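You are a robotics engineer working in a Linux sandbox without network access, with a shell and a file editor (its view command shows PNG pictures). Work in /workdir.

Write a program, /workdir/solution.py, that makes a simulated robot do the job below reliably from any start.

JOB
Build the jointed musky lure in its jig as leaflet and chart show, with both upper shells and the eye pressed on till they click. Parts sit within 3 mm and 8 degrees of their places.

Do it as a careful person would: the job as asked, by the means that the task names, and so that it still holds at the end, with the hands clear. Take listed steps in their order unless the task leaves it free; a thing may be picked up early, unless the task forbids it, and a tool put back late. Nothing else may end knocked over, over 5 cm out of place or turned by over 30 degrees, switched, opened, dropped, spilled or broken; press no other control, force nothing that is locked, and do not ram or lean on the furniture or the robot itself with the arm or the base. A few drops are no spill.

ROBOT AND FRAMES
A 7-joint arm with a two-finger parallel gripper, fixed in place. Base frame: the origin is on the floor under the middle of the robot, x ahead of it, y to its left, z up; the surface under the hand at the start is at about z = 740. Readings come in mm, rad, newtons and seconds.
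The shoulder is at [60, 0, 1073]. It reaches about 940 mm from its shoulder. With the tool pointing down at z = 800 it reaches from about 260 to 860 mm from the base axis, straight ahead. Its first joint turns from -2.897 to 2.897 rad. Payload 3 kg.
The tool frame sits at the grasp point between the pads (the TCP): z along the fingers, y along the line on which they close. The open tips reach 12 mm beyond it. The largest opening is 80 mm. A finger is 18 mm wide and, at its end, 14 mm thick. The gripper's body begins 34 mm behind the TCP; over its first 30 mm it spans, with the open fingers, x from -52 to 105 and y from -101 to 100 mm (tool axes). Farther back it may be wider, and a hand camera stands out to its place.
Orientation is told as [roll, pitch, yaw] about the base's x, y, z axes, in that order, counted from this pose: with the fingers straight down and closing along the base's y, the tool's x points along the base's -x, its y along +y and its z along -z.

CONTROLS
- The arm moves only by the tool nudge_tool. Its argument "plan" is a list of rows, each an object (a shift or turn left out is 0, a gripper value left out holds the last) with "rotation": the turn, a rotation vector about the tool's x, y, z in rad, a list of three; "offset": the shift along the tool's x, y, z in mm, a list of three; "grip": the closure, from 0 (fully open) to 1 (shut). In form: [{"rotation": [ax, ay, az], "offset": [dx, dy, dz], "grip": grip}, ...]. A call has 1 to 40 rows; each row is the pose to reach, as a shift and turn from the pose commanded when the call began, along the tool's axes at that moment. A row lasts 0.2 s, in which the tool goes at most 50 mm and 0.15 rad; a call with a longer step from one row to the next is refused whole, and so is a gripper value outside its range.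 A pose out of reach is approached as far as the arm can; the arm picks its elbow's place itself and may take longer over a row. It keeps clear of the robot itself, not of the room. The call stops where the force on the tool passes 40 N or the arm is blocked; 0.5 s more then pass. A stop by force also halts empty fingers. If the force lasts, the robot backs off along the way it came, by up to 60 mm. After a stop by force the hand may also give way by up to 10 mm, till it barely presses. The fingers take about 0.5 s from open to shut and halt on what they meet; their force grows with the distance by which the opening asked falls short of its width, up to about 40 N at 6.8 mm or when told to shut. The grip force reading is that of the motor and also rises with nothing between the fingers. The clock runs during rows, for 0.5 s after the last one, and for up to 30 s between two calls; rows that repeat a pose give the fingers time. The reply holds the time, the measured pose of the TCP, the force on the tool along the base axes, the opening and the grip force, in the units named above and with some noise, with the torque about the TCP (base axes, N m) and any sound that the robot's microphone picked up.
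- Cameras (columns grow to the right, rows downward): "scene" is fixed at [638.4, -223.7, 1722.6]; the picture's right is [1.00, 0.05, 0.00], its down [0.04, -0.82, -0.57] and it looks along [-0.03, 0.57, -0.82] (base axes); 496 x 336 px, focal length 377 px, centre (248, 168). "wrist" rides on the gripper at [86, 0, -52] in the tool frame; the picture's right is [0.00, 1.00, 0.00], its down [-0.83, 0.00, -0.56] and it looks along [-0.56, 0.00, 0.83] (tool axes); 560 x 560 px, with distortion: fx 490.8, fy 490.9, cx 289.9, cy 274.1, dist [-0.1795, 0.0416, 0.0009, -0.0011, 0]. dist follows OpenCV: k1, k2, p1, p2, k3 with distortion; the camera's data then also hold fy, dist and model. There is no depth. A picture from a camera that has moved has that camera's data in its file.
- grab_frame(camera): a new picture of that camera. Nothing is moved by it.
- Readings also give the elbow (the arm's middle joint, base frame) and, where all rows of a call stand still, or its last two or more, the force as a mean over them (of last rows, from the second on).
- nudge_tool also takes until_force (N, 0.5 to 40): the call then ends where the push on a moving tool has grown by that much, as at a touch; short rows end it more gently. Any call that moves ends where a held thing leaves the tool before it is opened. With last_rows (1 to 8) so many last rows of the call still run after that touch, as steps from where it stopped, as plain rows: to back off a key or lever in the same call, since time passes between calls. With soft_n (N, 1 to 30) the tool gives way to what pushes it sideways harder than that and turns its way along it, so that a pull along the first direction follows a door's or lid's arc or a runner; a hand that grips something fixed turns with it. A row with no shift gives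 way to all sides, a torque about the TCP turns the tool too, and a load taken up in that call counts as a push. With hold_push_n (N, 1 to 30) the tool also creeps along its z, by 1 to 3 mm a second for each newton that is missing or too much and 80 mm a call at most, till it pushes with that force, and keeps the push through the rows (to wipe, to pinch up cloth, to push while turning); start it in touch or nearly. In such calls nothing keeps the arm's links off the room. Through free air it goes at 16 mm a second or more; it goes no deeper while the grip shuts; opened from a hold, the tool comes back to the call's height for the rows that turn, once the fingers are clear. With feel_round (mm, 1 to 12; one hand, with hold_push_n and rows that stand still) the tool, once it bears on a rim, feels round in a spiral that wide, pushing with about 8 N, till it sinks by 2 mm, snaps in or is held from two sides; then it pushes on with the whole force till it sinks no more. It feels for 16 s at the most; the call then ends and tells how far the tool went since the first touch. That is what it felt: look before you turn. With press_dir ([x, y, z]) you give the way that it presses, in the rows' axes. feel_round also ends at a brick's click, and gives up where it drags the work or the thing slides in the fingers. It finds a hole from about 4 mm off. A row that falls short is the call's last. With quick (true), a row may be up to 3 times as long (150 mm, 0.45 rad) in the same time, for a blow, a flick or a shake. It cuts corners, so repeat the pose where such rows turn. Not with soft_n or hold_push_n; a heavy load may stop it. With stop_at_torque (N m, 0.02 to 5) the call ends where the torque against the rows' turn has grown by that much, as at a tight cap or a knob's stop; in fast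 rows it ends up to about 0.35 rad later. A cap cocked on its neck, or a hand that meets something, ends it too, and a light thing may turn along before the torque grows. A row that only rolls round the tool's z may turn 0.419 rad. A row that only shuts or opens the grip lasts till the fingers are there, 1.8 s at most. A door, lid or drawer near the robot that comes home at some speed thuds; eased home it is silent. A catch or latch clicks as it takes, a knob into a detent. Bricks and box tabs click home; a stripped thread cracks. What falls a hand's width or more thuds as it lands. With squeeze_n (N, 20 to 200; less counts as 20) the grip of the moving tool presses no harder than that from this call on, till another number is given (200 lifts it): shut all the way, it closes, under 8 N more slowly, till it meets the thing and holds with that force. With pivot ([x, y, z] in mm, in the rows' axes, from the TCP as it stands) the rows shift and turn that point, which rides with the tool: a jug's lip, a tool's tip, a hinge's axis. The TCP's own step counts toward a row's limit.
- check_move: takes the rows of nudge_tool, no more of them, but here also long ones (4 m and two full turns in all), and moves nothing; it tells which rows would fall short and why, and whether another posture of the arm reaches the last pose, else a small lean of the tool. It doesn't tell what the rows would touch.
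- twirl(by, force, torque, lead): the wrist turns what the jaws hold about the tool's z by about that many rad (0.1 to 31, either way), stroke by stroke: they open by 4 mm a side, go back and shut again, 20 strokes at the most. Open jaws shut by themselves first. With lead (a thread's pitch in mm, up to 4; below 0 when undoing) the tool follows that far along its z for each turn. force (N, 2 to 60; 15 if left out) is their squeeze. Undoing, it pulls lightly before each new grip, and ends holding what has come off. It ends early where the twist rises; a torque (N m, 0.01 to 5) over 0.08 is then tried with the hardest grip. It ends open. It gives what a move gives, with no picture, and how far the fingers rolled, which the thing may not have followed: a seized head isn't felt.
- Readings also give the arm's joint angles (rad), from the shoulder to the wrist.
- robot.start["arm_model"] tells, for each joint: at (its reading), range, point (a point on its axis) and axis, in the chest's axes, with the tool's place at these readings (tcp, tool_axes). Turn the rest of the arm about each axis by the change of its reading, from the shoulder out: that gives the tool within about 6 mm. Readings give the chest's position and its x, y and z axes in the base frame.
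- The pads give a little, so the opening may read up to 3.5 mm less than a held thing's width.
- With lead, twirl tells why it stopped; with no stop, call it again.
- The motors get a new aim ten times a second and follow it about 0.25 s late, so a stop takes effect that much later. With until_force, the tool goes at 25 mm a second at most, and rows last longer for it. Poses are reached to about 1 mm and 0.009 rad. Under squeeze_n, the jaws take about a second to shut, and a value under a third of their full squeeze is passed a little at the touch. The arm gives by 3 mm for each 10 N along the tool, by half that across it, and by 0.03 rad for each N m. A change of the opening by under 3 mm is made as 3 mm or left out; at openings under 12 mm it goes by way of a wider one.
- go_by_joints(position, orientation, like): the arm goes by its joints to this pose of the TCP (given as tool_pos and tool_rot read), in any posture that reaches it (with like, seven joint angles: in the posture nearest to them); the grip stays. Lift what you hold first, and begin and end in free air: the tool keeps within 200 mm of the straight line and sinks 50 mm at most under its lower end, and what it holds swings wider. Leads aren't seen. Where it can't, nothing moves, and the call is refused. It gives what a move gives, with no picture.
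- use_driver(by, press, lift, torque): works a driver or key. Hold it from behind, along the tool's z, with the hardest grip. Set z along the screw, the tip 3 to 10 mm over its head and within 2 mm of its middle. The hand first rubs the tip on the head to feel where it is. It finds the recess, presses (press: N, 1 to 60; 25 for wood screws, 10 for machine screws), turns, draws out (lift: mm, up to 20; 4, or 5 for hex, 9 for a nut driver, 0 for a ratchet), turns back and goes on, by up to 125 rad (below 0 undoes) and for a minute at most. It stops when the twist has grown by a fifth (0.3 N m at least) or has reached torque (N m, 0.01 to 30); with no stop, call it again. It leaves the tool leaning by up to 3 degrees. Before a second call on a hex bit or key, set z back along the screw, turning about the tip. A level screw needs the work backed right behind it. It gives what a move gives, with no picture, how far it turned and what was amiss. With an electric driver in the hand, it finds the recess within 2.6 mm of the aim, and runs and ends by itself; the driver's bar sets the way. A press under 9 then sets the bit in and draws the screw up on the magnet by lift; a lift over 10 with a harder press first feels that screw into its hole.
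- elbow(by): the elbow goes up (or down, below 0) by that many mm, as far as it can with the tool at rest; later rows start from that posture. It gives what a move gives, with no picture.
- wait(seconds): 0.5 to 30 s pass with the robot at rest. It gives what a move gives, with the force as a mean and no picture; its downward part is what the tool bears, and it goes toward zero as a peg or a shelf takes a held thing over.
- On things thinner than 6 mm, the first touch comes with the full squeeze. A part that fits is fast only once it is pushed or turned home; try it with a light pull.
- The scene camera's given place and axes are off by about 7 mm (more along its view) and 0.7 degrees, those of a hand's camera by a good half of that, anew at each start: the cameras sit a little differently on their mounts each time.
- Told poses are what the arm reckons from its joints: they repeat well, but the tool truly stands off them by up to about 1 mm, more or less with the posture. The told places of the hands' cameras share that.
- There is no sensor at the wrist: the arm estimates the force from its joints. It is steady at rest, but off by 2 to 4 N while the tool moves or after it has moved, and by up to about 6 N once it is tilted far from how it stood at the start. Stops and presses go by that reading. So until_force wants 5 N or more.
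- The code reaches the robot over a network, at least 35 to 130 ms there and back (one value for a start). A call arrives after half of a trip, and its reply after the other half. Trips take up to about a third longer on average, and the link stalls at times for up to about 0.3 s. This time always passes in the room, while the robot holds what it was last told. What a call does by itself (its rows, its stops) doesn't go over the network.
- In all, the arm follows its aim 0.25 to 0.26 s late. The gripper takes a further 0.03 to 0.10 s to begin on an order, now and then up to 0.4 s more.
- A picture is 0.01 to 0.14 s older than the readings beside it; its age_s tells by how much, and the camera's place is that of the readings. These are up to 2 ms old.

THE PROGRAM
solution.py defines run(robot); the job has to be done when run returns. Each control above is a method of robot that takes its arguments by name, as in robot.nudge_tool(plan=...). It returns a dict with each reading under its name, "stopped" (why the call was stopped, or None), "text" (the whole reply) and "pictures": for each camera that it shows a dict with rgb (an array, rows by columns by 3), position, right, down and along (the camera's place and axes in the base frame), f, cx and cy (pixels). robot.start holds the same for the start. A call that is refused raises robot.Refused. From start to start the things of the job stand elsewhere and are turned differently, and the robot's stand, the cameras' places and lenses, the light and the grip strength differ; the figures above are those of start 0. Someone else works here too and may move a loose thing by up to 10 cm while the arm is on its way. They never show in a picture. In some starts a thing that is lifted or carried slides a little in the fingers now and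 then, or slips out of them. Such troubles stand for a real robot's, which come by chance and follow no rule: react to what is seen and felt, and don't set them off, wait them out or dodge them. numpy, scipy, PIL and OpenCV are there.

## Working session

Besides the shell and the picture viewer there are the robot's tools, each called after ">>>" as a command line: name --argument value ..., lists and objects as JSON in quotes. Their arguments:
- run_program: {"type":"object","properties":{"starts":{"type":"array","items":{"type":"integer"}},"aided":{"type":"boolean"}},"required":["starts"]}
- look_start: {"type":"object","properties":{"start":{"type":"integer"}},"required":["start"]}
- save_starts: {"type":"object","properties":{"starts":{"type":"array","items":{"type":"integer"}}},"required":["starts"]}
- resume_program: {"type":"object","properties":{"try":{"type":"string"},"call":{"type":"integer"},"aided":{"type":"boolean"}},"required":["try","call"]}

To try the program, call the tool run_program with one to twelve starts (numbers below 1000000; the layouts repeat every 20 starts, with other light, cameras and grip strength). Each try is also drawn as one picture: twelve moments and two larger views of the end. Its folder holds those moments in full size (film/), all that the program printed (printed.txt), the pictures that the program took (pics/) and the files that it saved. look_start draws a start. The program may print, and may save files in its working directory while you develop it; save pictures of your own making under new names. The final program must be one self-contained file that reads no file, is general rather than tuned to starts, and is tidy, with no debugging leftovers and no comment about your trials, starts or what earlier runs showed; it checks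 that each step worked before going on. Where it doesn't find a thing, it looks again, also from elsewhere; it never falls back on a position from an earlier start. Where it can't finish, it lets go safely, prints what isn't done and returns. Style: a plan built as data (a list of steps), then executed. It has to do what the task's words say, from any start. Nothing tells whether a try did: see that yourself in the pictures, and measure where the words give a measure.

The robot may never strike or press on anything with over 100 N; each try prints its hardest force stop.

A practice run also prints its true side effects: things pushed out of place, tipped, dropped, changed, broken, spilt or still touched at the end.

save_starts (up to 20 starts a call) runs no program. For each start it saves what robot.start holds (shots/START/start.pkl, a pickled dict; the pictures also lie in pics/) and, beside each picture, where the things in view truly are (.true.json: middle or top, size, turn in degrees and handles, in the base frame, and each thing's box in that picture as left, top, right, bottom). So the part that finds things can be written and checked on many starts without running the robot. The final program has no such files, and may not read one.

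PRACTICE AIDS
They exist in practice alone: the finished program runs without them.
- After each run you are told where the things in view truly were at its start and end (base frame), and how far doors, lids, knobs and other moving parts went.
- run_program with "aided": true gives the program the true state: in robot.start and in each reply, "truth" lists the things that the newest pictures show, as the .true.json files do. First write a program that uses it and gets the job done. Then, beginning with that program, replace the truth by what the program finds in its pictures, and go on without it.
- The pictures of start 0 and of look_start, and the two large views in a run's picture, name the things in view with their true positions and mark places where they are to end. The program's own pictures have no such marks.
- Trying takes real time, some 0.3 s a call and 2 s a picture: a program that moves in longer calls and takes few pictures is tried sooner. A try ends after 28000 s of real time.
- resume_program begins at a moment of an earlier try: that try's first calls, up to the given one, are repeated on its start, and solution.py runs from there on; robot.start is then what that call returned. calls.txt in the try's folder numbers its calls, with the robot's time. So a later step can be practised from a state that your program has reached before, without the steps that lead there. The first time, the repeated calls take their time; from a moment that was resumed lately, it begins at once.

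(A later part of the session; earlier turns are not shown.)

```bash
cd /workdir && cat src/6_job.py
```

```text
# ---------------------------------------------------------------- the job

@dataclass
class Step:
    part: str
    holder: str           # what the part goes into or onto
    seat: np.ndarray      # the part's pose on the holder
    entry: float          # how far above its seat the part first meets the holder
    click: bool = False
    covers: bool = False  # whether the part hides its holder from the camera
    slotted: bool = False  # whether it goes in only where the lip's tang meets a slot
    jolts: bool = False   # whether pressing it on may shake the lip outward


def pocket(pockets, index, yaw=0.0):
    return level(*pockets[index][:2], SEAM - POCKET_DEPTH, yaw)


PLAN = [
    Step('lower tail shell', 'jig', level(-93), 14, covers=True),
    Step('lower head shell', 'jig', level(58), 14, covers=True),
    Step('joint link', 'lower tail shell', pocket(TAIL_POCKETS, 3), POCKET_DEPTH),
    Step('rattle chamber', 'lower head shell', pocket(HEAD_POCKETS, 1), POCKET_DEPTH),
    Step('small slug', 'lower tail shell', pocket(TAIL_POCKETS, 2), POCKET_DEPTH),
    Step('large slug', 'lower head shell', pocket(HEAD_POCKETS, 2), POCKET_DEPTH),
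    Step('wire hanger', 'lower tail shell', pocket(TAIL_POCKETS, 0, PI), POCKET_DEPTH),
    Step('wire hanger', 'lower tail shell', pocket(TAIL_POCKETS, 1, -PI / 2), POCKET_DEPTH),
    Step('wire hanger', 'lower head shell', pocket(HEAD_POCKETS, 3, -PI / 2), POCKET_DEPTH),
    Step('wire hanger', 'lower head shell', pocket(HEAD_POCKETS, 4), POCKET_DEPTH),
    Step('diving lip', 'lower head shell', LIP_SEAT, 12, slotted=True),
    Step('upper tail shell', 'lower tail shell', level(z=SEAM), 8, click=True, covers=True),
    Step('upper head shell', 'lower head shell', level(z=SEAM), 8, click=True, covers=True, slotted=True, jolts=True),
    Step('glass eye', 'upper head shell', level(*EYE_SEAT), 4, click=True, jolts=True),
]

LOOK = 55.0           # how far the hand stands back from a grasp for a close look
RELEASE = 6.0         # by how much the fingers open to let go
ARCS = [(0.9, 7, 430, 0), (0.9, 6, 420, 0.3), (1.05, 9, 600, 0.15)]   # half angle, pictures, radius and pitch of a sweep
cheapest = itemgetter(0)


def play(part, T, view, shift, turn):
    """The shift and turn that a part can have between the fingers, as far as the picture can show them."""
    if part == 'diving lip':
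        return (0, shift), 0
    hidden_ring = part == 'wire hanger' and wire_shown(view, T, view.cover()) < 0.65
    return shift, 0 if part in ROUND_PARTS or hidden_ring else turn


class Unfinished(Exception):
    """The job can't go on."""


class Builder:
    def __init__(self, robot):
        self.arm = Arm(robot)
        scene = robot.start['pictures']['scene']
        eye, along = np.array(scene['position']), np.array(scene['along'])
        self.middle = bearing(eye + along * (TABLE - eye[2]) / along[2])
        self.colour = self.chart = None
        self.built = []          # the jig and what has been set in
        self.loose = []          # what lies on the table
        self.walls = NO_POINTS
        self.held = None         # the part in the hand, with its pose in the tool frame
        self.width = 0.0         # its width between the fingers
        self.source = None       # where it was picked up
        self.lost = None         # a part that has to be found again, with its likeliest pose
        self.tried = []          # the tool's poses in drags, and in grips and looks that failed
        self.lip_in_block = True
        self.clicks = 0          # the clicks heard before the present step

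    # ---- moving

    def obstacles(self, *without):
        return np.vstack([solid([t for t in self.built + self.loose if t not in without]), self.walls])

    def travel(self, goal, opening=None):
        """Goes to a pose, as low as what lies on the way allows, and round the boards."""
        start, end = coordinates(self.arm.tool), coordinates(goal)
        wide = max(self.arm.opening, opening or 0)
        for radius in (np.inf, 760, 700, 640, 580, 500):
            inner = [np.r_[c[0], min(c[1], radius), c[2:]] for c in (start, end)]
            way = np.vstack([np.linspace(start, inner[0], 6), np.linspace(*inner, 40), np.linspace(inner[1], end, 6)])
            way[:, 2] = np.maximum(way[:, 2].min() if self.held else way[:, 2], self.cruising_heights(way, wide))
            poses = [from_coordinates(c) for c in way]
            if all(stretch(T) < STRETCH_LIMIT + 2 and clearance(T, wide, near(self.walls, T, 230)) > 0 for T in poses):
                break
        if not self.arm.route([start, *way, end], 26 if self.held else 42, opening):
            raise Trouble('the move was stopped')
        if norm(self.arm.tool[:3, 3] - goal[:3, 3]) > 12 or angle_between(self.arm.tool, goal) > 0.06:
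            self.arm.change_posture(raised(goal, 60))
            self.arm.line(goal)

    def cruising_heights(self, way, opening):
        """For each point of a way, the height at which hand and load pass over everything."""
        fingers = [box(-9, 9, -opening / 2 - 14, opening / 2 + 14, 0, TIP)] + (self.held.bodies() if self.held else [])
        points = solid(self.built + self.loose)
        places = np.array([polar(*c[:3])[:2] for c in way])
        distance = norm(places[:, None] - points[None, :, :2], axis=2)
        heights = []
        for carried in (np.vstack(fingers), HAND_CORNERS):
            reach = norm(carried[:, :2], axis=1).max() + 12
            tops = (points[:, 2] - 0.8 * np.maximum(distance - reach, 0)).max(1, initial=TABLE + (14 if self.held else 25))
            heights.append(tops + [10 - (carried @ from_coordinates(c)[2, :3]).min() for c in way])
        return np.maximum(*heights)

    def overview(self, point, height=275):
        """A picture of a place from above, with the fingers out of the way."""
        azimuth, radius = bearing(point), norm(point[:2] - SHOULDER[:2])
        position = polar(azimuth, np.clip(radius + 55 - 0.3 * height, 350, 680), TABLE + height - 65)
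        self.travel(tool_pose(position, azimuth, 0.3), 80)
        return self.arm.snap()

    def side_view(self, T):
        """A picture of the lip's face."""
        azimuth, radius = coordinates(T)[:2]
        options = [(tool_pose(polar(azimuth, radius - back, T[2, 3] + 95), yaw_of(T) + turn + half), back / 20 + abs(turn))
                   for back in (0, 30, 60, 90) for turn in (0, 0.5, -0.5) for half in (0, PI)]
        self.travel(min(options, key=lambda o: o[1] + cost_of(o[0], 80, near(self.walls, o[0])))[0], 80)
        return self.arm.snap()

    def look_round(self, point):
        """Pictures of a place from four sides, as far apart as the arm's reach and the boards allow."""
        back = pose(-apply(self.arm.rig.told, [0, 0, 215]))
        poses = [tool_pose(point, bearing(point) + turn, pitch, roll) @ back
                 for turn in ALL_ROUND[::2] for pitch in (0.05, 0.35, 0.6, -0.2) for roll in (0, 0.4, -0.4)]
        costs = np.array([cost_of(T, 80, near(self.walls, T, 230)) + 4 * (1 - abs(T[2, 2])) + repeating(T, self.tried)
                          for T in poses])
        sights = np.array([(T @ self.arm.rig.told)[:3, 2] for T in poses])
        costs[sights[:, 2] > -0.7] = np.inf
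        chosen = []
        for _ in range(4):
            spacing = norm(sights[:, None] - sights[chosen], axis=2).min(1, initial=0.8)
            chosen.append(np.argmin(costs - 8 * spacing))
        views = []
        for T in sorted((poses[i] for i in set(chosen) if costs[i] < np.inf), key=lambda T: coordinates(T)[5]):
            self.travel(T, 80)
            views.append(self.arm.snap())
        return views

    def sweep(self, half_angle, count, radius, pitch):
        views = []
        azimuths = self.middle + np.linspace(-half_angle, half_angle, count)
        for azimuth in azimuths[::-1] if bearing(self.arm.tool[:3, 3]) > self.middle else azimuths:
            self.travel(tool_pose(polar(azimuth, radius, TABLE + 275), azimuth, pitch), 80)
            views.append(self.arm.snap())
        return views

    # ---- learning the table

    def survey(self):
        """Finds the jig, calibrates the camera on it, and notes parts and boards."""
        views, arcs = [], list(ARCS)
        while not self.built:
            if not arcs:
                raise Unfinished('the jig is not to be seen')
            views += self.sweep(*arcs.pop(0))
            self.colour = table_chroma(views)
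            self.built = find_jig(Chart(views, self.colour), views)
            if self.built and not self.calibrate(self.built[0], facing(views, self.built[0].pose, 3)):
                self.built, self.arm.rig.correction = [], np.eye(4)
        self.built.append(Thing('tabs', self.built[0].pose))
        self.chart = self.take_stock(views)
        while arcs and any(len(self.candidates(step.part)) < self.wanted(step.part) for step in PLAN):
            views += self.sweep(*arcs.pop(0))
            self.chart = self.take_stock(views)
        self.walls = find_walls(self.chart, views, self.built + self.loose)

    def calibrate(self, jig, far_views):
        """Fits the camera's mounting error and the jig's pose to pictures from all four sides; False if they don't fit."""
        rig, views = self.arm.rig, []
        for turn in (-PI / 2, 0, PI / 2, PI):
            yaw = bearing(jig.pose[:3, 3]) + turn
            aim = apply(jig.pose, [0, -10, 0]) + 30 * np.array([np.cos(yaw), np.sin(yaw), 0])
            self.travel(tool_pose(aim, yaw, 0.1) @ pose(-apply(rig.told, [0, 0, 225])), 80)
            views.append(self.arm.snap())
        self.arm.learn_mount()
        fits = []
        for depth in 8 * steps_within(3):
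            rig.correction = pose((0, 0, depth))
            fits.append(fit_camera(views + far_views, jig.pose))
            if fits[-1][0] > 0.75:
                break
        jig.quality, jig.pose, rig.correction = max(fits, key=itemgetter(0))
        dbg('calibrated', jig.quality, jig.pose[:2, 3], np.degrees(yaw_of(jig.pose)), rig.correction[:3, 3], np.degrees(Rotation.from_matrix(rig.correction[:3, :3]).as_rotvec()), rig.told[:3, 3], self.arm.bias, len(fits))  #dbg
        return jig.quality > SURE

    def take_stock(self, views):
        """Replaces what is known of the table, as far as the views show it."""
        chart = Chart(views, self.colour)
        found = find_big(chart, views, self.built, self.lip_in_block)
        for shell in found:
            if shell.name in OTHER_HALF and not self.wanted(shell.name) and self.wanted(OTHER_HALF[shell.name]):
                shell.take_for_other_half()
        kept = [t for t in self.loose if chart.shows(t) < 0.95 and t.name not in [f.name for f in found]]
        found += find_small(chart, views, self.built + found + [t for t in kept if 'shell' in t.name or 'block' in t.name])
        kept = [t for t in kept if all(gap(t, f) > 1 for f in found if f.quality > min(t.quality, SURE))]
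        self.loose = kept + [f for f in found if all(gap(t, f) > 1 for t in kept)]
        dbg('stock', [(t.name, t.pose[:2, 3].round(), round(t.quality, 2)) for t in found])  #dbg
        return chart

    def wanted(self, part):
        return sum(step.part == part for step in PLAN) - sum(t.name == part for t in self.built)

    def candidates(self, part):
        found = sorted((t for t in self.loose if t.part == part and t.quality > FAINT), key=lambda t: -t.quality)
        return found[:self.wanted(part)]

    def accounted_for(self, part):
        return sum(t.quality > SURE for t in self.candidates(part)) == self.wanted(part)

    def miss(self, thing):
        """Notes that a thing isn't where it was thought to be; it has to be found again unless it was one too many."""
        self.loose = [t for t in self.loose if t is not thing]
        self.lost = None if self.accounted_for(thing.part) else thing

    def search(self, part, expected=None):
        """Finds a missing part, however it lies: where it is expected, then all over the table."""
        known = [t for t in self.loose if t.part != part and (expected is not None or t.quality > SURE)]
        known += self.candidates(part)[:self.wanted(part) - 1]
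        origin, tried = self.built[0].pose if expected is None else expected, []
        for arc in [None] * (expected is not None) + ARCS:
            self.take_stock(self.sweep(*arc) if arc else [self.overview(expected[:3, 3])])
            new = [t for t in self.loose if not any(k.name == t.name and apart(k.pose, t.pose) < 8 for k in known)]
            for shell in new:
                if shell.name == OTHER_HALF.get(part) and not self.candidates(part) and expected is not None:
                    self.loose += [k for k in known if k.name == shell.name]
                    shell.take_for_other_half()
            suspects = [t for t in new if (t.part == part or t.quality < SURE) and apart(t.pose, pose(SHOULDER)) < 920]
            places = [(apart(t.pose, origin) + 120 * (t.part != part), t) for t in suspects]
            for _, suspect in sorted(places + [(115, Thing(part, origin, 0))] * (not arc), key=cheapest)[:3]:
                if suspect.name == 'block with lip':
                    return suspect
                if all(apart(suspect.pose, T) > 30 for T in tried):
                    tried.append(suspect.pose)
                    thing = self.inspect(part, suspect, [t for t in self.loose if t not in suspects])
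                    if thing:
                        return thing
        if not self.candidates(part):
            raise Unfinished(f'the {part} is not to be seen')
        return self.candidates(part)[0]

    def inspect(self, part, suspect, others):
        """Looks at a place from all round; the part, if it lies there."""
        views = self.look_round(apply(suspect.pose, suspect.shape.middle))
        thing = Hunt(views, part, self.colour, self.built + others).find(suspect.pose) if len(views) > 1 else None
        dbg('inspect', part, suspect.name, suspect.pose[:3, 3], suspect.quality, len(views), '->', thing and (thing.pose[:3, 3], round(thing.quality, 2), round(np.degrees(tilt_of(thing.pose))), thing.fallen, dbg_truth(part, thing.pose)))  #dbg
        dbg_hunt(part, suspect.pose, len(views), self.built + others)  #dbg
        if not thing:
            self.tried += [view.tool for view in views]
            return suspect if suspect.part == part and suspect.quality > SURE else None
        self.loose = [t for t in self.loose if t in others or gap(t, thing) > 1] + [thing]
        return thing

    # ---- taking a part

    def holder(self, name):
        return next(t for t in self.built if t.name == name)

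    def place_of(self, step):
        place = self.holder(step.holder).pose @ step.seat
        if step.part == 'joint link':
            return joining(place, self.holder('lower head shell').pose @ pocket(HEAD_POCKETS, 0))
        return place

    def placing(self, step, tool, width):
        """The cost and the part's turn for setting it in with the tool standing so on it."""
< truncated lines 268-432 >
...        self.gauge_lip(place @ level(y=-15) @ inv(held.pose))
            self.lower(step, place @ level(-0.3, -4) @ inv(held.pose))
            self.slide_home(place[:3, 1])
        else:
            self.lower(step, place @ turn @ inv(held.pose))
        if step.click:
            self.push()
        self.built.append(Thing(step.part, place @ turn, step=step))
        self.release()

    def lower(self, step, goal):
        """Lowers the held part into its seat: where it catches, a little to either side, and then by feel."""
        arm, lengthwise = self.arm, self.built[0].pose[:3, 0]

        def proud():
            dbg('proud', (arm.tool - goal)[2, 3], ((arm.tool - goal)[:3, 3] @ self.built[0].pose[:3, :2]))  #dbg
            return (arm.tool - goal)[2, 3] > max(3.2, step.entry / 2)

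        arm.line(raised(goal, step.entry + 4), step=5, until_force=9)
        for shift in (0, 0.7, -0.7, 1.4, -1.4, 0) if step.slotted else (0,):
            aimed = pose(shift * lengthwise) @ goal
            arm.line(raised(aimed, step.entry + 3), raised(aimed, -8), step=2, until_force=15 if step.click else 9)
            if not proud():
                return
        if step.part != 'diving lip':   # feeling round would wedge it in its slot
            arm.follow([arm.tool] * 2, hold_push_n=10, feel_round=2.5 if step.click else 4, press_dir=arm.down)
            arm.relax()
        if proud():
            raise Trouble(f'the {step.part} does not go in')

    def gauge_lip(self, standing_on_jig):
        """Stands the held lip on the jig beside its slot, which levels it and tells whether it has slid in the fingers."""
        arm = self.arm
        arm.line(raised(standing_on_jig, 28), step=8)
        arm.line(raised(standing_on_jig, -4), step=3, until_force=7)
        dbg('gauge', (arm.tool - standing_on_jig)[2, 3])  #dbg
        if (arm.tool - standing_on_jig)[2, 3] > 4.5:
            raise Trouble('the diving lip has slid in the fingers')
        arm.line(raised(standing_on_jig, 17), step=6)

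    def slide_home(self, inward):
        """Slides the held lip along its slot to the end, and eases it off that."""
        arm = self.arm
        start = arm.tool
        arm.line(raised(pose(11 * inward) @ start, 0.5), step=0.6, until_force=7)
        dbg('slid home', (arm.tool - start)[:3, 3] @ inward)  #dbg
        arm.line(pose(-2 * inward) @ arm.tool, step=1)

    def aim(self, step, view):
        """Renews the poses of the held part and of its holder from a picture of both."""
        held = self.held
        guess = view.tool @ held.pose
        if step.part != 'diving lip':
            T, quality = track([view], held.shape, guess, *play(step.part, guess, view, 7 if step.covers else 3, 0.08))
            dbg('in hand', quality, held.quality, (inv(view.tool) @ (T - guess))[:3, 3], np.degrees(wrap(yaw_of(T) - yaw_of(guess))), dbg_truth(step.part, T))  #dbg
            moved = apart(T, guess) > 1 or angle_between(T, guess) > 0.07
            if quality < 0.6 * held.quality or moved and not (step.covers and quality > 0.8 * held.quality):
                raise Trouble(f'the {step.part} has slid in the fingers')
            held.pose = inv(view.tool) @ T
        if not step.covers:
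            for name in [step.holder] + ['lower head shell'] * (step.part == 'joint link'):
                self.refit(self.holder(name), view, [apply(view.tool, b) for b in held.bodies()])

    def refit(self, shell, view, hidden=()):
        above = [b for t in self.built[2:] if t is not shell and t.pose[2, 3] >= shell.pose[2, 3] - 1
                 for b in (SEATED[t.name].at(t.pose).bodies if t.name in SEATED else t.bodies())]
        T, quality = track([view], shell.shape, shell.pose, 2, 0.015, above + list(hidden))
        dbg('refit', shell.name, quality, (T - shell.pose)[:2, 3], np.degrees(wrap(yaw_of(T) - yaw_of(shell.pose))), dbg_truth(shell.name, T))  #dbg
        if quality > CLEAR:
            shell.pose = T

    def measure(self, thing, view, refit=True):
        """How far a part that was set in lies from its place, and how well its outline fits there."""
        step = thing.step
        if refit and not step.covers:
            self.refit(self.holder(step.holder), view)
        place = self.place_of(step)
        shape, turn = SEATED.get(step.part, thing.shape), 0.03 if step.covers else 0.15
        T, quality = track([view], shape, level(*place[:3, 3], yaw_of(thing.pose)), 4, 0 if step.part in ROUND_PARTS else turn)
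        if step.part == 'wire hanger':
            pointing, plain = wire_direction([view], T)
            dbg('wire', plain, np.degrees(wrap(yaw_of(pointing) - yaw_of(place))), np.degrees(wrap(yaw_of(T) - yaw_of(place))))  #dbg
            if angle_between(pointing, T) > 0.1:
                T, quality = track([view], shape, pointing, 2, 0.05)
            T, quality = between(T, pointing, 0.5), quality * (plain > CLEAR and angle_between(pointing, place) < 0.5)
        dbg('check', step.part, quality, (inv(place) @ T)[:2, 3], np.degrees(wrap(yaw_of(T) - yaw_of(thing.pose))), dbg_truth(step.part, T))  #dbg
        if quality > FAINT:
            thing.pose = T
        sideways = 0.6 if step.part == 'diving lip' else 1   # the lip may lean in its slot
        ring_off = 27 * angle_between(T, place) * (step.part == 'wire hanger')
        return max(norm((inv(place) @ T)[:2, 3] * (sideways, 1)), ring_off), quality

    def check(self, step):
        """Sees that the last part sits in its place; one that stands askew in its pocket is pressed straight."""
        thing, look = self.built[-1], self.arm.tool
        off, quality = self.measure(thing, self.side_view(thing.pose) if step.part == 'diving lip' else self.arm.snap())
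        if step.part == 'wire hanger' and angle_between(thing.pose, self.place_of(step)) > 0.055:
            self.turn_into_line(thing)
            off, quality = self.measure(thing, self.arm.snap())
        if step.part in SEATED and (off > 1.9 or quality < 0.46):
            for x in (-19, 19) if step.part == 'joint link' else (0,):
                self.touch(apply(self.place_of(step), [x, 0, 16]))
            self.arm.line(look, opening=40)
            off, quality = self.measure(thing, self.arm.snap())
        if quality < CLEAR or off > 2.5:
            off, quality = self.measure(thing, self.overview(thing.pose[:3, 3], 220))
        if (quality < FAINT or off > 2.5) and not (step.click and self.clicked()):
            self.miss(self.built.pop())
            raise Trouble(f'the {step.part} does not sit in its place')

    def turn_into_line(self, hanger):
        """Takes a hanger again just as it was let go, and turns it in its pocket."""
        arm, place = self.arm, self.place_of(hanger.step)
        hold = arm.tool @ pose((0, 0, LOOK))
        if arm.line(hold @ pose((0, 0, -15)), hold, step=6, until_force=9):
            arm.open(0)
            arm.line(place @ level(yaw=yaw_of(place) - yaw_of(hanger.pose)) @ inv(place) @ hold)
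        self.release()

    def review(self, shell):
        """Sees that all still sits in a lower shell before it is closed, and sets in anew what does not."""
        above = self.overview(self.holder(shell).pose[:3, 3], 220)
        for thing in [t for t in self.built if t.step and t.step.holder == shell]:
            off, quality = self.measure(thing, self.side_view(thing.pose) if thing.name == 'diving lip' else above, refit=False)
            if quality < FAINT or off > 2.8:
                self.built.remove(thing)
                self.miss(thing)
                self.carry_out(thing.step)

    def touch(self, point, press=False):
        """Puts the shut fingers on a point from above, and presses if asked."""
        top = tool_pose(point + [0, 0, TIP], yaw_of(self.arm.tool) + PI)
        self.arm.line(raised(top, 25), opening=0)
        self.arm.line(raised(top, 8), raised(top, -4), step=3, until_force=9)
        if press:
            self.push()
        self.arm.line(raised(top, 25))

    def clicked(self):
        return self.arm.clicks > self.clicks

    def push(self):
        """Presses down, harder each time, till there is a click."""
        for force, step in ((22, 1.5), (36, 1.5), (40, 3)):
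            if not self.clicked():
                self.arm.line(raised(self.arm.tool, -force * GIVE[2] - 4 * step), step=step, until_force=force)
                self.arm.relax()

    def press_home(self):
        """Presses on the last part if it has not clicked, and on the earlier ones too if one has popped loose."""
        pressed = [t for t in self.built[::-1] if t.step and t.step.click]
        for thing in 2 * pressed if self.arm.pops else pressed[:1]:
            for x in (0, -25, 25) if thing.step.covers else (0, 0):
                if not self.clicked():
                    self.touch(apply(thing.pose, [x, 0, thing.shape.bodies[0][:, 2].max()]), press=True)
        if self.arm.pops and not self.clicked():
            raise Unfinished('a part has popped loose and does not click again')

    def lip_stands_out(self):
        """How far the lip has slid out of the closed head; None if it is not to be seen."""
        head = self.holder('upper head shell')
        view = self.side_view(self.holder('diving lip').pose)
        self.refit(head, view)
        place = head.pose @ level(z=-SEAM) @ LIP_SEAT
        T, quality = track([view], BLADE, place @ level(y=-5), (1.5, 8), 0.09)
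        dbg('lip out', quality, (inv(place) @ T)[:2, 3], np.degrees(wrap(yaw_of(T) - yaw_of(place))), dbg_truth('diving lip', T))  #dbg
        return -(inv(place) @ T)[1, 3] if quality > FAINT else None

    def nudge_lip(self, farther):
        """Pushes the lip along its slot with the side of the shut fingers."""
        blade_end = self.holder('upper head shell').pose @ level(z=-SEAM) @ LIP_SEAT @ level(y=-24)
        poses = [blade_end @ tool_pose((0, farther - 9, 12 + TIP), yaw) for yaw in ACROSS]
        end = min(poses, key=strain)
        start = pose(-18 * blade_end[:3, 1]) @ end
        self.travel(raised(start, 35), 0)
        self.arm.line(start, step=8, until_force=7)
        self.arm.line(end, end, step=1.5, until_force=6)
        self.arm.line(start, raised(start, 35), step=8)

    def keep_lip(self):
        """Sees that the lip still sits in its place, and pushes it back if not."""
        for farther in (0.3, 1.0, 2.0, None):
            out = self.lip_stands_out()
            if out is not None and out < (1.3 if farther == 0.3 else 2.0):
                return
            if farther is None:
                raise Unfinished('the diving lip has left its place')
            self.nudge_lip(farther)

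    # ---- the steps

    def sits(self, step, thing):
        """Whether a part that was lost has come to lie in its very place."""
        offset = inv(self.place_of(step)) @ thing.pose
        turn = 0 if step.part in ROUND_PARTS else wrap(2 * yaw_of(offset)) / 2 if step.part == 'joint link' else yaw_of(offset)
        shift = norm(apply(offset, thing.shape.middle) - thing.shape.middle)
        lean = 0.15 if step.part == 'diving lip' else 0.1
        return thing.part == step.part and shift < 2.4 and tilt_of(offset) < lean and abs(turn) < 0.1

    def attempt(self, step):
        """One go at a step; False if it only served to bring a part to where it can be taken."""
        thing = None
        self.arm.lift_elbow()
        if self.lost or not self.candidates(step.part):
            thing = self.search(self.lost.part, self.lost.pose) if self.lost else self.search(step.part)
            self.lost = None
            if thing.part != step.part and not thing.fallen:
                return False
        if thing and self.sits(step, thing) and not step.click:
            self.loose.remove(thing)
            self.built.append(replace(thing, step=step))
            return True
        if step.covers and step.click and not (thing and thing.fallen):
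            thing = None
            self.review(step.holder)
            if not self.candidates(step.part):
                return False
        thing, grasp = self.approach(step, thing)
        self.grip(thing, grasp)
        if not grasp.direct:
            self.set_down(self.candidates(step.part)[:1] if thing.part != step.part and not thing.fallen else ())
            if thing.fallen:
                self.miss(self.loose[-1])
            return False
        self.set_in(step)
        self.check(step)
        if step.click:
            self.press_home()
            if not self.clicked():
                self.miss(self.built.pop())
                raise Trouble(f'the {step.part} does not click')
        return True

    def carry_out(self, step):
        self.clicks, troubled, done = self.arm.clicks, False, False
        for _ in range(20):
            try:
                if troubled:
                    self.free_hand()
                troubled = False
                done = done or self.attempt(step)
                if done and step.jolts:
                    self.press_home()
                    self.keep_lip()
                if done and (self.clicked() or not step.click):
                    return
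            except Trouble as trouble:
                print(f'Trying again: {trouble}.')
                dbg('TROUBLE', trouble)  #dbg
                troubled = True
        raise Unfinished(f'the {step.part} could not be set in')

    def free_hand(self):
        """Backs off after a trouble, and sets down what is still held."""
        arm = self.arm
        arm.line(raised(arm.tool, 25), step=8)
        if self.held and arm.opening < 0.4 * self.width:
            T = arm.tool @ self.held.pose
            back = self.source[:2, 3] - T[:2, 3]
            self.lost = Thing(self.held.name, level(*T[:2, 3] + back * min(1, 40 / (norm(back) + 1)), TABLE, yaw_of(T)))
            self.held = None
        if self.held:
            self.set_down()

    def withdraw(self):
        """Sets down what is still held, and takes the hand away."""
        for _ in range(3):
            try:
                if self.held:
                    self.free_hand()
                self.overview(self.built[0].pose[:3, 3] if self.built else self.arm.tool[:3, 3])
                return
            except (Trouble, self.arm.robot.Refused) as reason:
                print(f'The hand is not yet clear: {reason}.')


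def run(robot):
    builder, todo = Builder(robot), list(PLAN)
    try:
        builder.survey()
        while todo:
            dbg('=====', todo[0].part)  #dbg
            builder.carry_out(todo[0])
            todo.pop(0)
    except Exception as reason:   # whatever stops the job, the hand still has to let go
        dbg(__import__('traceback').format_exc())  #dbg
        print(f"Stopped: {reason}. Not done: {', '.join(step.part for step in todo)}.")
    builder.withdraw()
    if not todo:
        print('The lure is built.' if builder.clicked() else 'Not done: a part has popped loose.')
```

```bash
cd /workdir && sed -n 262,436p src/6_job.py
```

```text
        if step.part == 'joint link':
            return joining(place, self.holder('lower head shell').pose @ pocket(HEAD_POCKETS, 0))
        return place

    def placing(self, step, tool, width):
        """The cost and the part's turn for setting it in with the tool standing so on it."""
        place = self.place_of(step)
        points = NO_POINTS if step.click else near(solid(self.built), place, 70)
        turns = ALL_ROUND if step.part in ROUND_PARTS else [0, PI] if step.part == 'joint link' else [0]
        return min((cost_of(place @ level(yaw=turn) @ tool, width + RELEASE, points), turn) for turn in turns)

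    def options(self, thing, grasps, *ignored):
        points = near(self.obstacles(thing, *ignored), thing.pose, 260)
        poses = [thing.pose @ g.tool for g in grasps]
        costed = [(g.cost + cost_of(T, g.opening, points) + repeating(T, self.tried), thing, g) for T, g in zip(poses, grasps)]
        return [option for option in costed if option[0] < np.inf]

    def choose(self, step, things):
        """The best thing to take and the grasp on it: to set it in, to fetch it, or to clear the way to it."""
        if all(self.accounted_for(s.part) for s in PLAN):   # then any doubtful find is only a shadow
            self.loose = [t for t in self.loose if t.quality > SURE or t.name == 'block']
        options = [o for t in things if t.part == step.part and not t.fallen for o in self.options(t, direct_grasps(t.part))]
        options = sorted(options, key=cheapest)[:1 if step.part in ROUND_PARTS else None]
        options = [(cost + self.placing(step, g.tool, g.width)[0], t, g) for cost, t, g in options]
        options = [o for o in options if o[0] < np.inf] or [o for t in things for o in self.options(t, indirect_grasps(t))]
        if not options:
            first, grasps = things[0], indirect_grasps(things[0])
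            for other in sorted(self.loose, key=lambda t: apart(t.pose, first.pose))[1:4]:
                if not options and other.name in HOLDS and self.options(first, grasps, other):
                    options = self.options(other, indirect_grasps(other))
        if not options:
            self.drag(things[0])
            raise Trouble(f'there was no room to take the {things[0].part}')
        best = min(options, key=cheapest)  #dbg
        dbg('choose', best[1].name, best[1].pose[:2, 3], 'cost', best[0], 'direct', best[2].direct, 'open', best[2].opening, np.degrees(coordinates(best[1].pose @ best[2].tool)[3:]))  #dbg
        return min(options, key=cheapest)[1:]

    def close_look(self, thing):
        """The thing as a new picture from the present pose shows it."""
        views = [self.arm.snap()]
        if thing.fallen:
            return best_fit(views, [(thing.name, thing.pose)], 3, 0)
        neighbours = [t for t in self.built[2:] + self.loose if t is not thing and apart(t.pose, thing.pose) < 150]
        hidden = [b for t in neighbours for b in t.bodies()]
        turn = 0 if thing.part in ROUND_PARTS else 0.06 if 'shell' in thing.part else 0.2
        return follow_wire(views, best_fit(views, [(thing.name, thing.pose)], 6, turn, hidden), hidden)

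    def approach(self, step, thing):
        """Ends above a part that two looks in a row have shown at the same place."""
        faced = False
        for _ in range(6):
            thing, grasp = self.choose(step, [thing] if thing else self.candidates(step.part))
            sideways = thing.name == 'block with lip' and not faced
            if sideways:
                flipped = thing.pose @ inv(LIP_IN_BLOCK) @ level(yaw=PI) @ LIP_IN_BLOCK
                seen = best_fit([self.side_view(thing.pose)], [(thing.name, thing.pose), (thing.name, flipped)], 5, 0.1)
            else:
                self.travel(thing.pose @ grasp.tool @ pose((0, 0, -LOOK)), max(grasp.opening, 36))
                seen = self.close_look(thing)
            dbg('look', thing.name, seen.quality, 'moved', (seen.pose - thing.pose)[:2, 3], np.degrees(wrap(yaw_of(seen.pose) - yaw_of(thing.pose))), dbg_truth(thing.part, seen.pose))  #dbg
            if seen.quality < (FAINT if thing.fallen or thing.name == 'diving lip' else CLEAR):
                self.miss(thing)
                raise Trouble(f'the {thing.part} is not where it was')
            steady = apart(seen.pose, thing.pose) < 3.5 and angle_between(seen.pose, thing.pose) < 0.2
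            thing.pose, faced = seen.pose, faced or sideways
            if steady and not sideways:
                return thing, grasp
        self.miss(thing)
        raise Trouble(f'the {thing.part} does not lie still')

    def grip(self, thing, grasp):
        """Takes the part, sees how it sits in the fingers, and lifts it."""
        arm, goal = self.arm, thing.pose @ grasp.tool
        self.miss(thing)
        self.tried.append(goal)
        arm.line(goal @ pose((0, 0, -32)), opening=grasp.opening)
        arm.line(goal @ pose((0, 0, -20)), goal, step=5, until_force=10)
        if norm((arm.tool - goal)[:3, 3]) > 3:
            raise Trouble('the fingers met something')
        if thing.fallen and fingertip_height(goal, grasp.opening) < TABLE + 1.6:
            arm.line(raised(goal, -4), step=1, until_force=6)
            arm.line(raised(arm.tool, 0.5))
        arm.open(0)
        guess = arm.tool @ inv(grasp.tool)
        askew = 0 if grasp.direct or 'shell' not in thing.part else abs(guess[:3, 0] @ arm.tool[:3, 1])
        seen = Thing(thing.part, guess)
        if not thing.fallen:
            view, T = arm.snap(), level(*guess[:2, 3], thing.pose[2, 3], yaw_of(guess))
            seen = best_fit([view], [(thing.part, T)], *play(thing.part, T, view, 3 + 25 * askew, 0.06 + 1.2 * askew))
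            seen = max(seen, follow_wire([view], seen), key=lambda t: t.quality)
        dbg('shut', arm.opening, grasp.width, seen.quality, (inv(arm.tool) @ (seen.pose - guess))[:3, 3], np.degrees(wrap(yaw_of(seen.pose) - yaw_of(guess))), dbg_truth(thing.part, seen.pose))  #dbg
        if thing.part == 'diving lip' and seen.quality < FAINT:   # nothing else is as thin, so the opening tells
            seen = Thing(thing.part, guess)
        slack = 3.7 + grasp.width * (0.25 if thing.fallen else askew)
        right_width = max(1.5, grasp.width - slack) < arm.opening < grasp.width + 1.5 + 2 * thing.fallen
        if not right_width or grasp.direct and seen.quality < FAINT:
            arm.open(grasp.opening)
            raise Trouble(f'the {thing.part} is not in the fingers')
        self.tried.pop()
        if thing.name == 'block with lip':
            self.loose.append(Thing('block', thing.pose @ inv(LIP_IN_BLOCK)))
        self.lip_in_block &= thing.part != 'diving lip'
        self.held, self.width = Thing(thing.part, inv(arm.tool) @ seen.pose, seen.quality), arm.opening + PADS_GIVE
        self.lost, self.source = None, seen.pose
        if not arm.line(raised(arm.tool, 20), step=7):
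            raise Trouble('the lift was stopped')

    def drag(self, thing):
        """Draws a part out into the open, with the shut fingertips on top of it."""
        self.miss(thing)
        plan = best_drag(thing, near(self.obstacles(), thing.pose, 300), self.tried)
        dbg('drag', thing.name, plan and (plan[0][:3, 3], plan[1]))  #dbg
        if plan:
            start, move = plan
            self.tried.append(start)
            self.travel(raised(start, 30), 0)
            self.arm.line(raised(start, -3), step=3, until_force=5)
            pressed = raised(self.arm.tool, -3)
            self.arm.line(pressed, step=1.5)
            self.arm.line(pose(move) @ pressed, step=4, until_force=20)
            self.lost = Thing(thing.name, pose(0.8 * move) @ thing.pose)

    def free_spot(self, tool, part, shunned):
        """A place on the bare table for a tool and a part that stand so over it, far from the shunned things.

        A shell or the lip is best turned as in the jig, so that the wrist can bring it there.
        """
        points, own = self.obstacles(), solid([Thing(self.held.name, part)])[::4]
        tree, now, jig = cKDTree(points[:, :2]), self.arm.tool, self.built[0].pose
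        one_way = self.held.name == 'diving lip' or 'shell' in self.held.name
        bare = cv2.distanceTransform(cv2.medianBlur(self.chart.table.astype(np.uint8), 15), cv2.DIST_L2, 3) * self.chart.cell

        def cost(spot):
            flat = apply(spot, own)
            room = min(tree.query(flat[:, :2])[0].min(), lookup(bare, self.chart.cells(flat)).min() + 5)
            if room < 12 or any(apart(spot, t.pose) < 220 for t in shunned):
                return 1000 - room
            askew = wrap(yaw_of(spot @ part) - bearing(spot[:3, 3]) - yaw_of(jig) + bearing(jig[:3, 3]))
            return (min(cost_of(spot @ tool, self.width + RELEASE, near(points, spot)), 500) + one_way * abs(askew)
                    + 150 / room + apart(spot, now) / 80 + angle_between(spot @ tool, now) / 3)

        return min((level(*polar(self.middle + turn, radius, TABLE), coordinates(now)[[0, 5]].sum() + yaw)
                    for radius in range(420, 730, 30) for turn in np.linspace(-0.8, 0.8, 25) for yaw in ALL_ROUND[::3]), key=cost)

    def set_down(self, shunned=()):
        """Stands the held part on the table."""
        risk, tool, part = standing(self.held.name, inv(self.held.pose))
        spot = self.free_spot(tool, part, shunned)
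        dbg('set down', risk, spot[:2, 3], np.degrees(coordinates(spot @ tool)[3:]), (spot @ tool)[2, 3])  #dbg
        self.travel(raised(spot @ tool, 20))
        self.arm.line(raised(spot @ tool, -3), step=3, until_force=7)
        self.loose.append(Thing(self.held.name, spot @ part))
        self.release()

    def release(self):
        self.held = None
        self.arm.open(self.width + RELEASE)
        self.arm.line(self.arm.tool @ pose((0, 0, -LOOK)), step=12)

    # ---- setting a part in

    def set_in(self, step):
        """Brings the held part to its place, lowers it till it sits, and lets go."""
        arm, held = self.arm, self.held
        over_rim = raised(inv(held.pose), 3)   # the rim is alike at every turn; only the neighbours count
        turn = level(yaw=self.placing(step, over_rim, self.width)[1])
        self.travel(raised(self.place_of(step) @ turn @ inv(held.pose), step.entry + 20))
        self.aim(step, arm.snap())
        place = self.place_of(step)
        if step.part == 'diving lip':
            self.gauge_lip(place @ level(y=-15) @ inv(held.pose))
            self.lower(step, place @ level(-0.3, -4) @ inv(held.pose))
            self.slide_home(place[:3, 1])
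        else:
            self.lower(step, place @ turn @ inv(held.pose))
```

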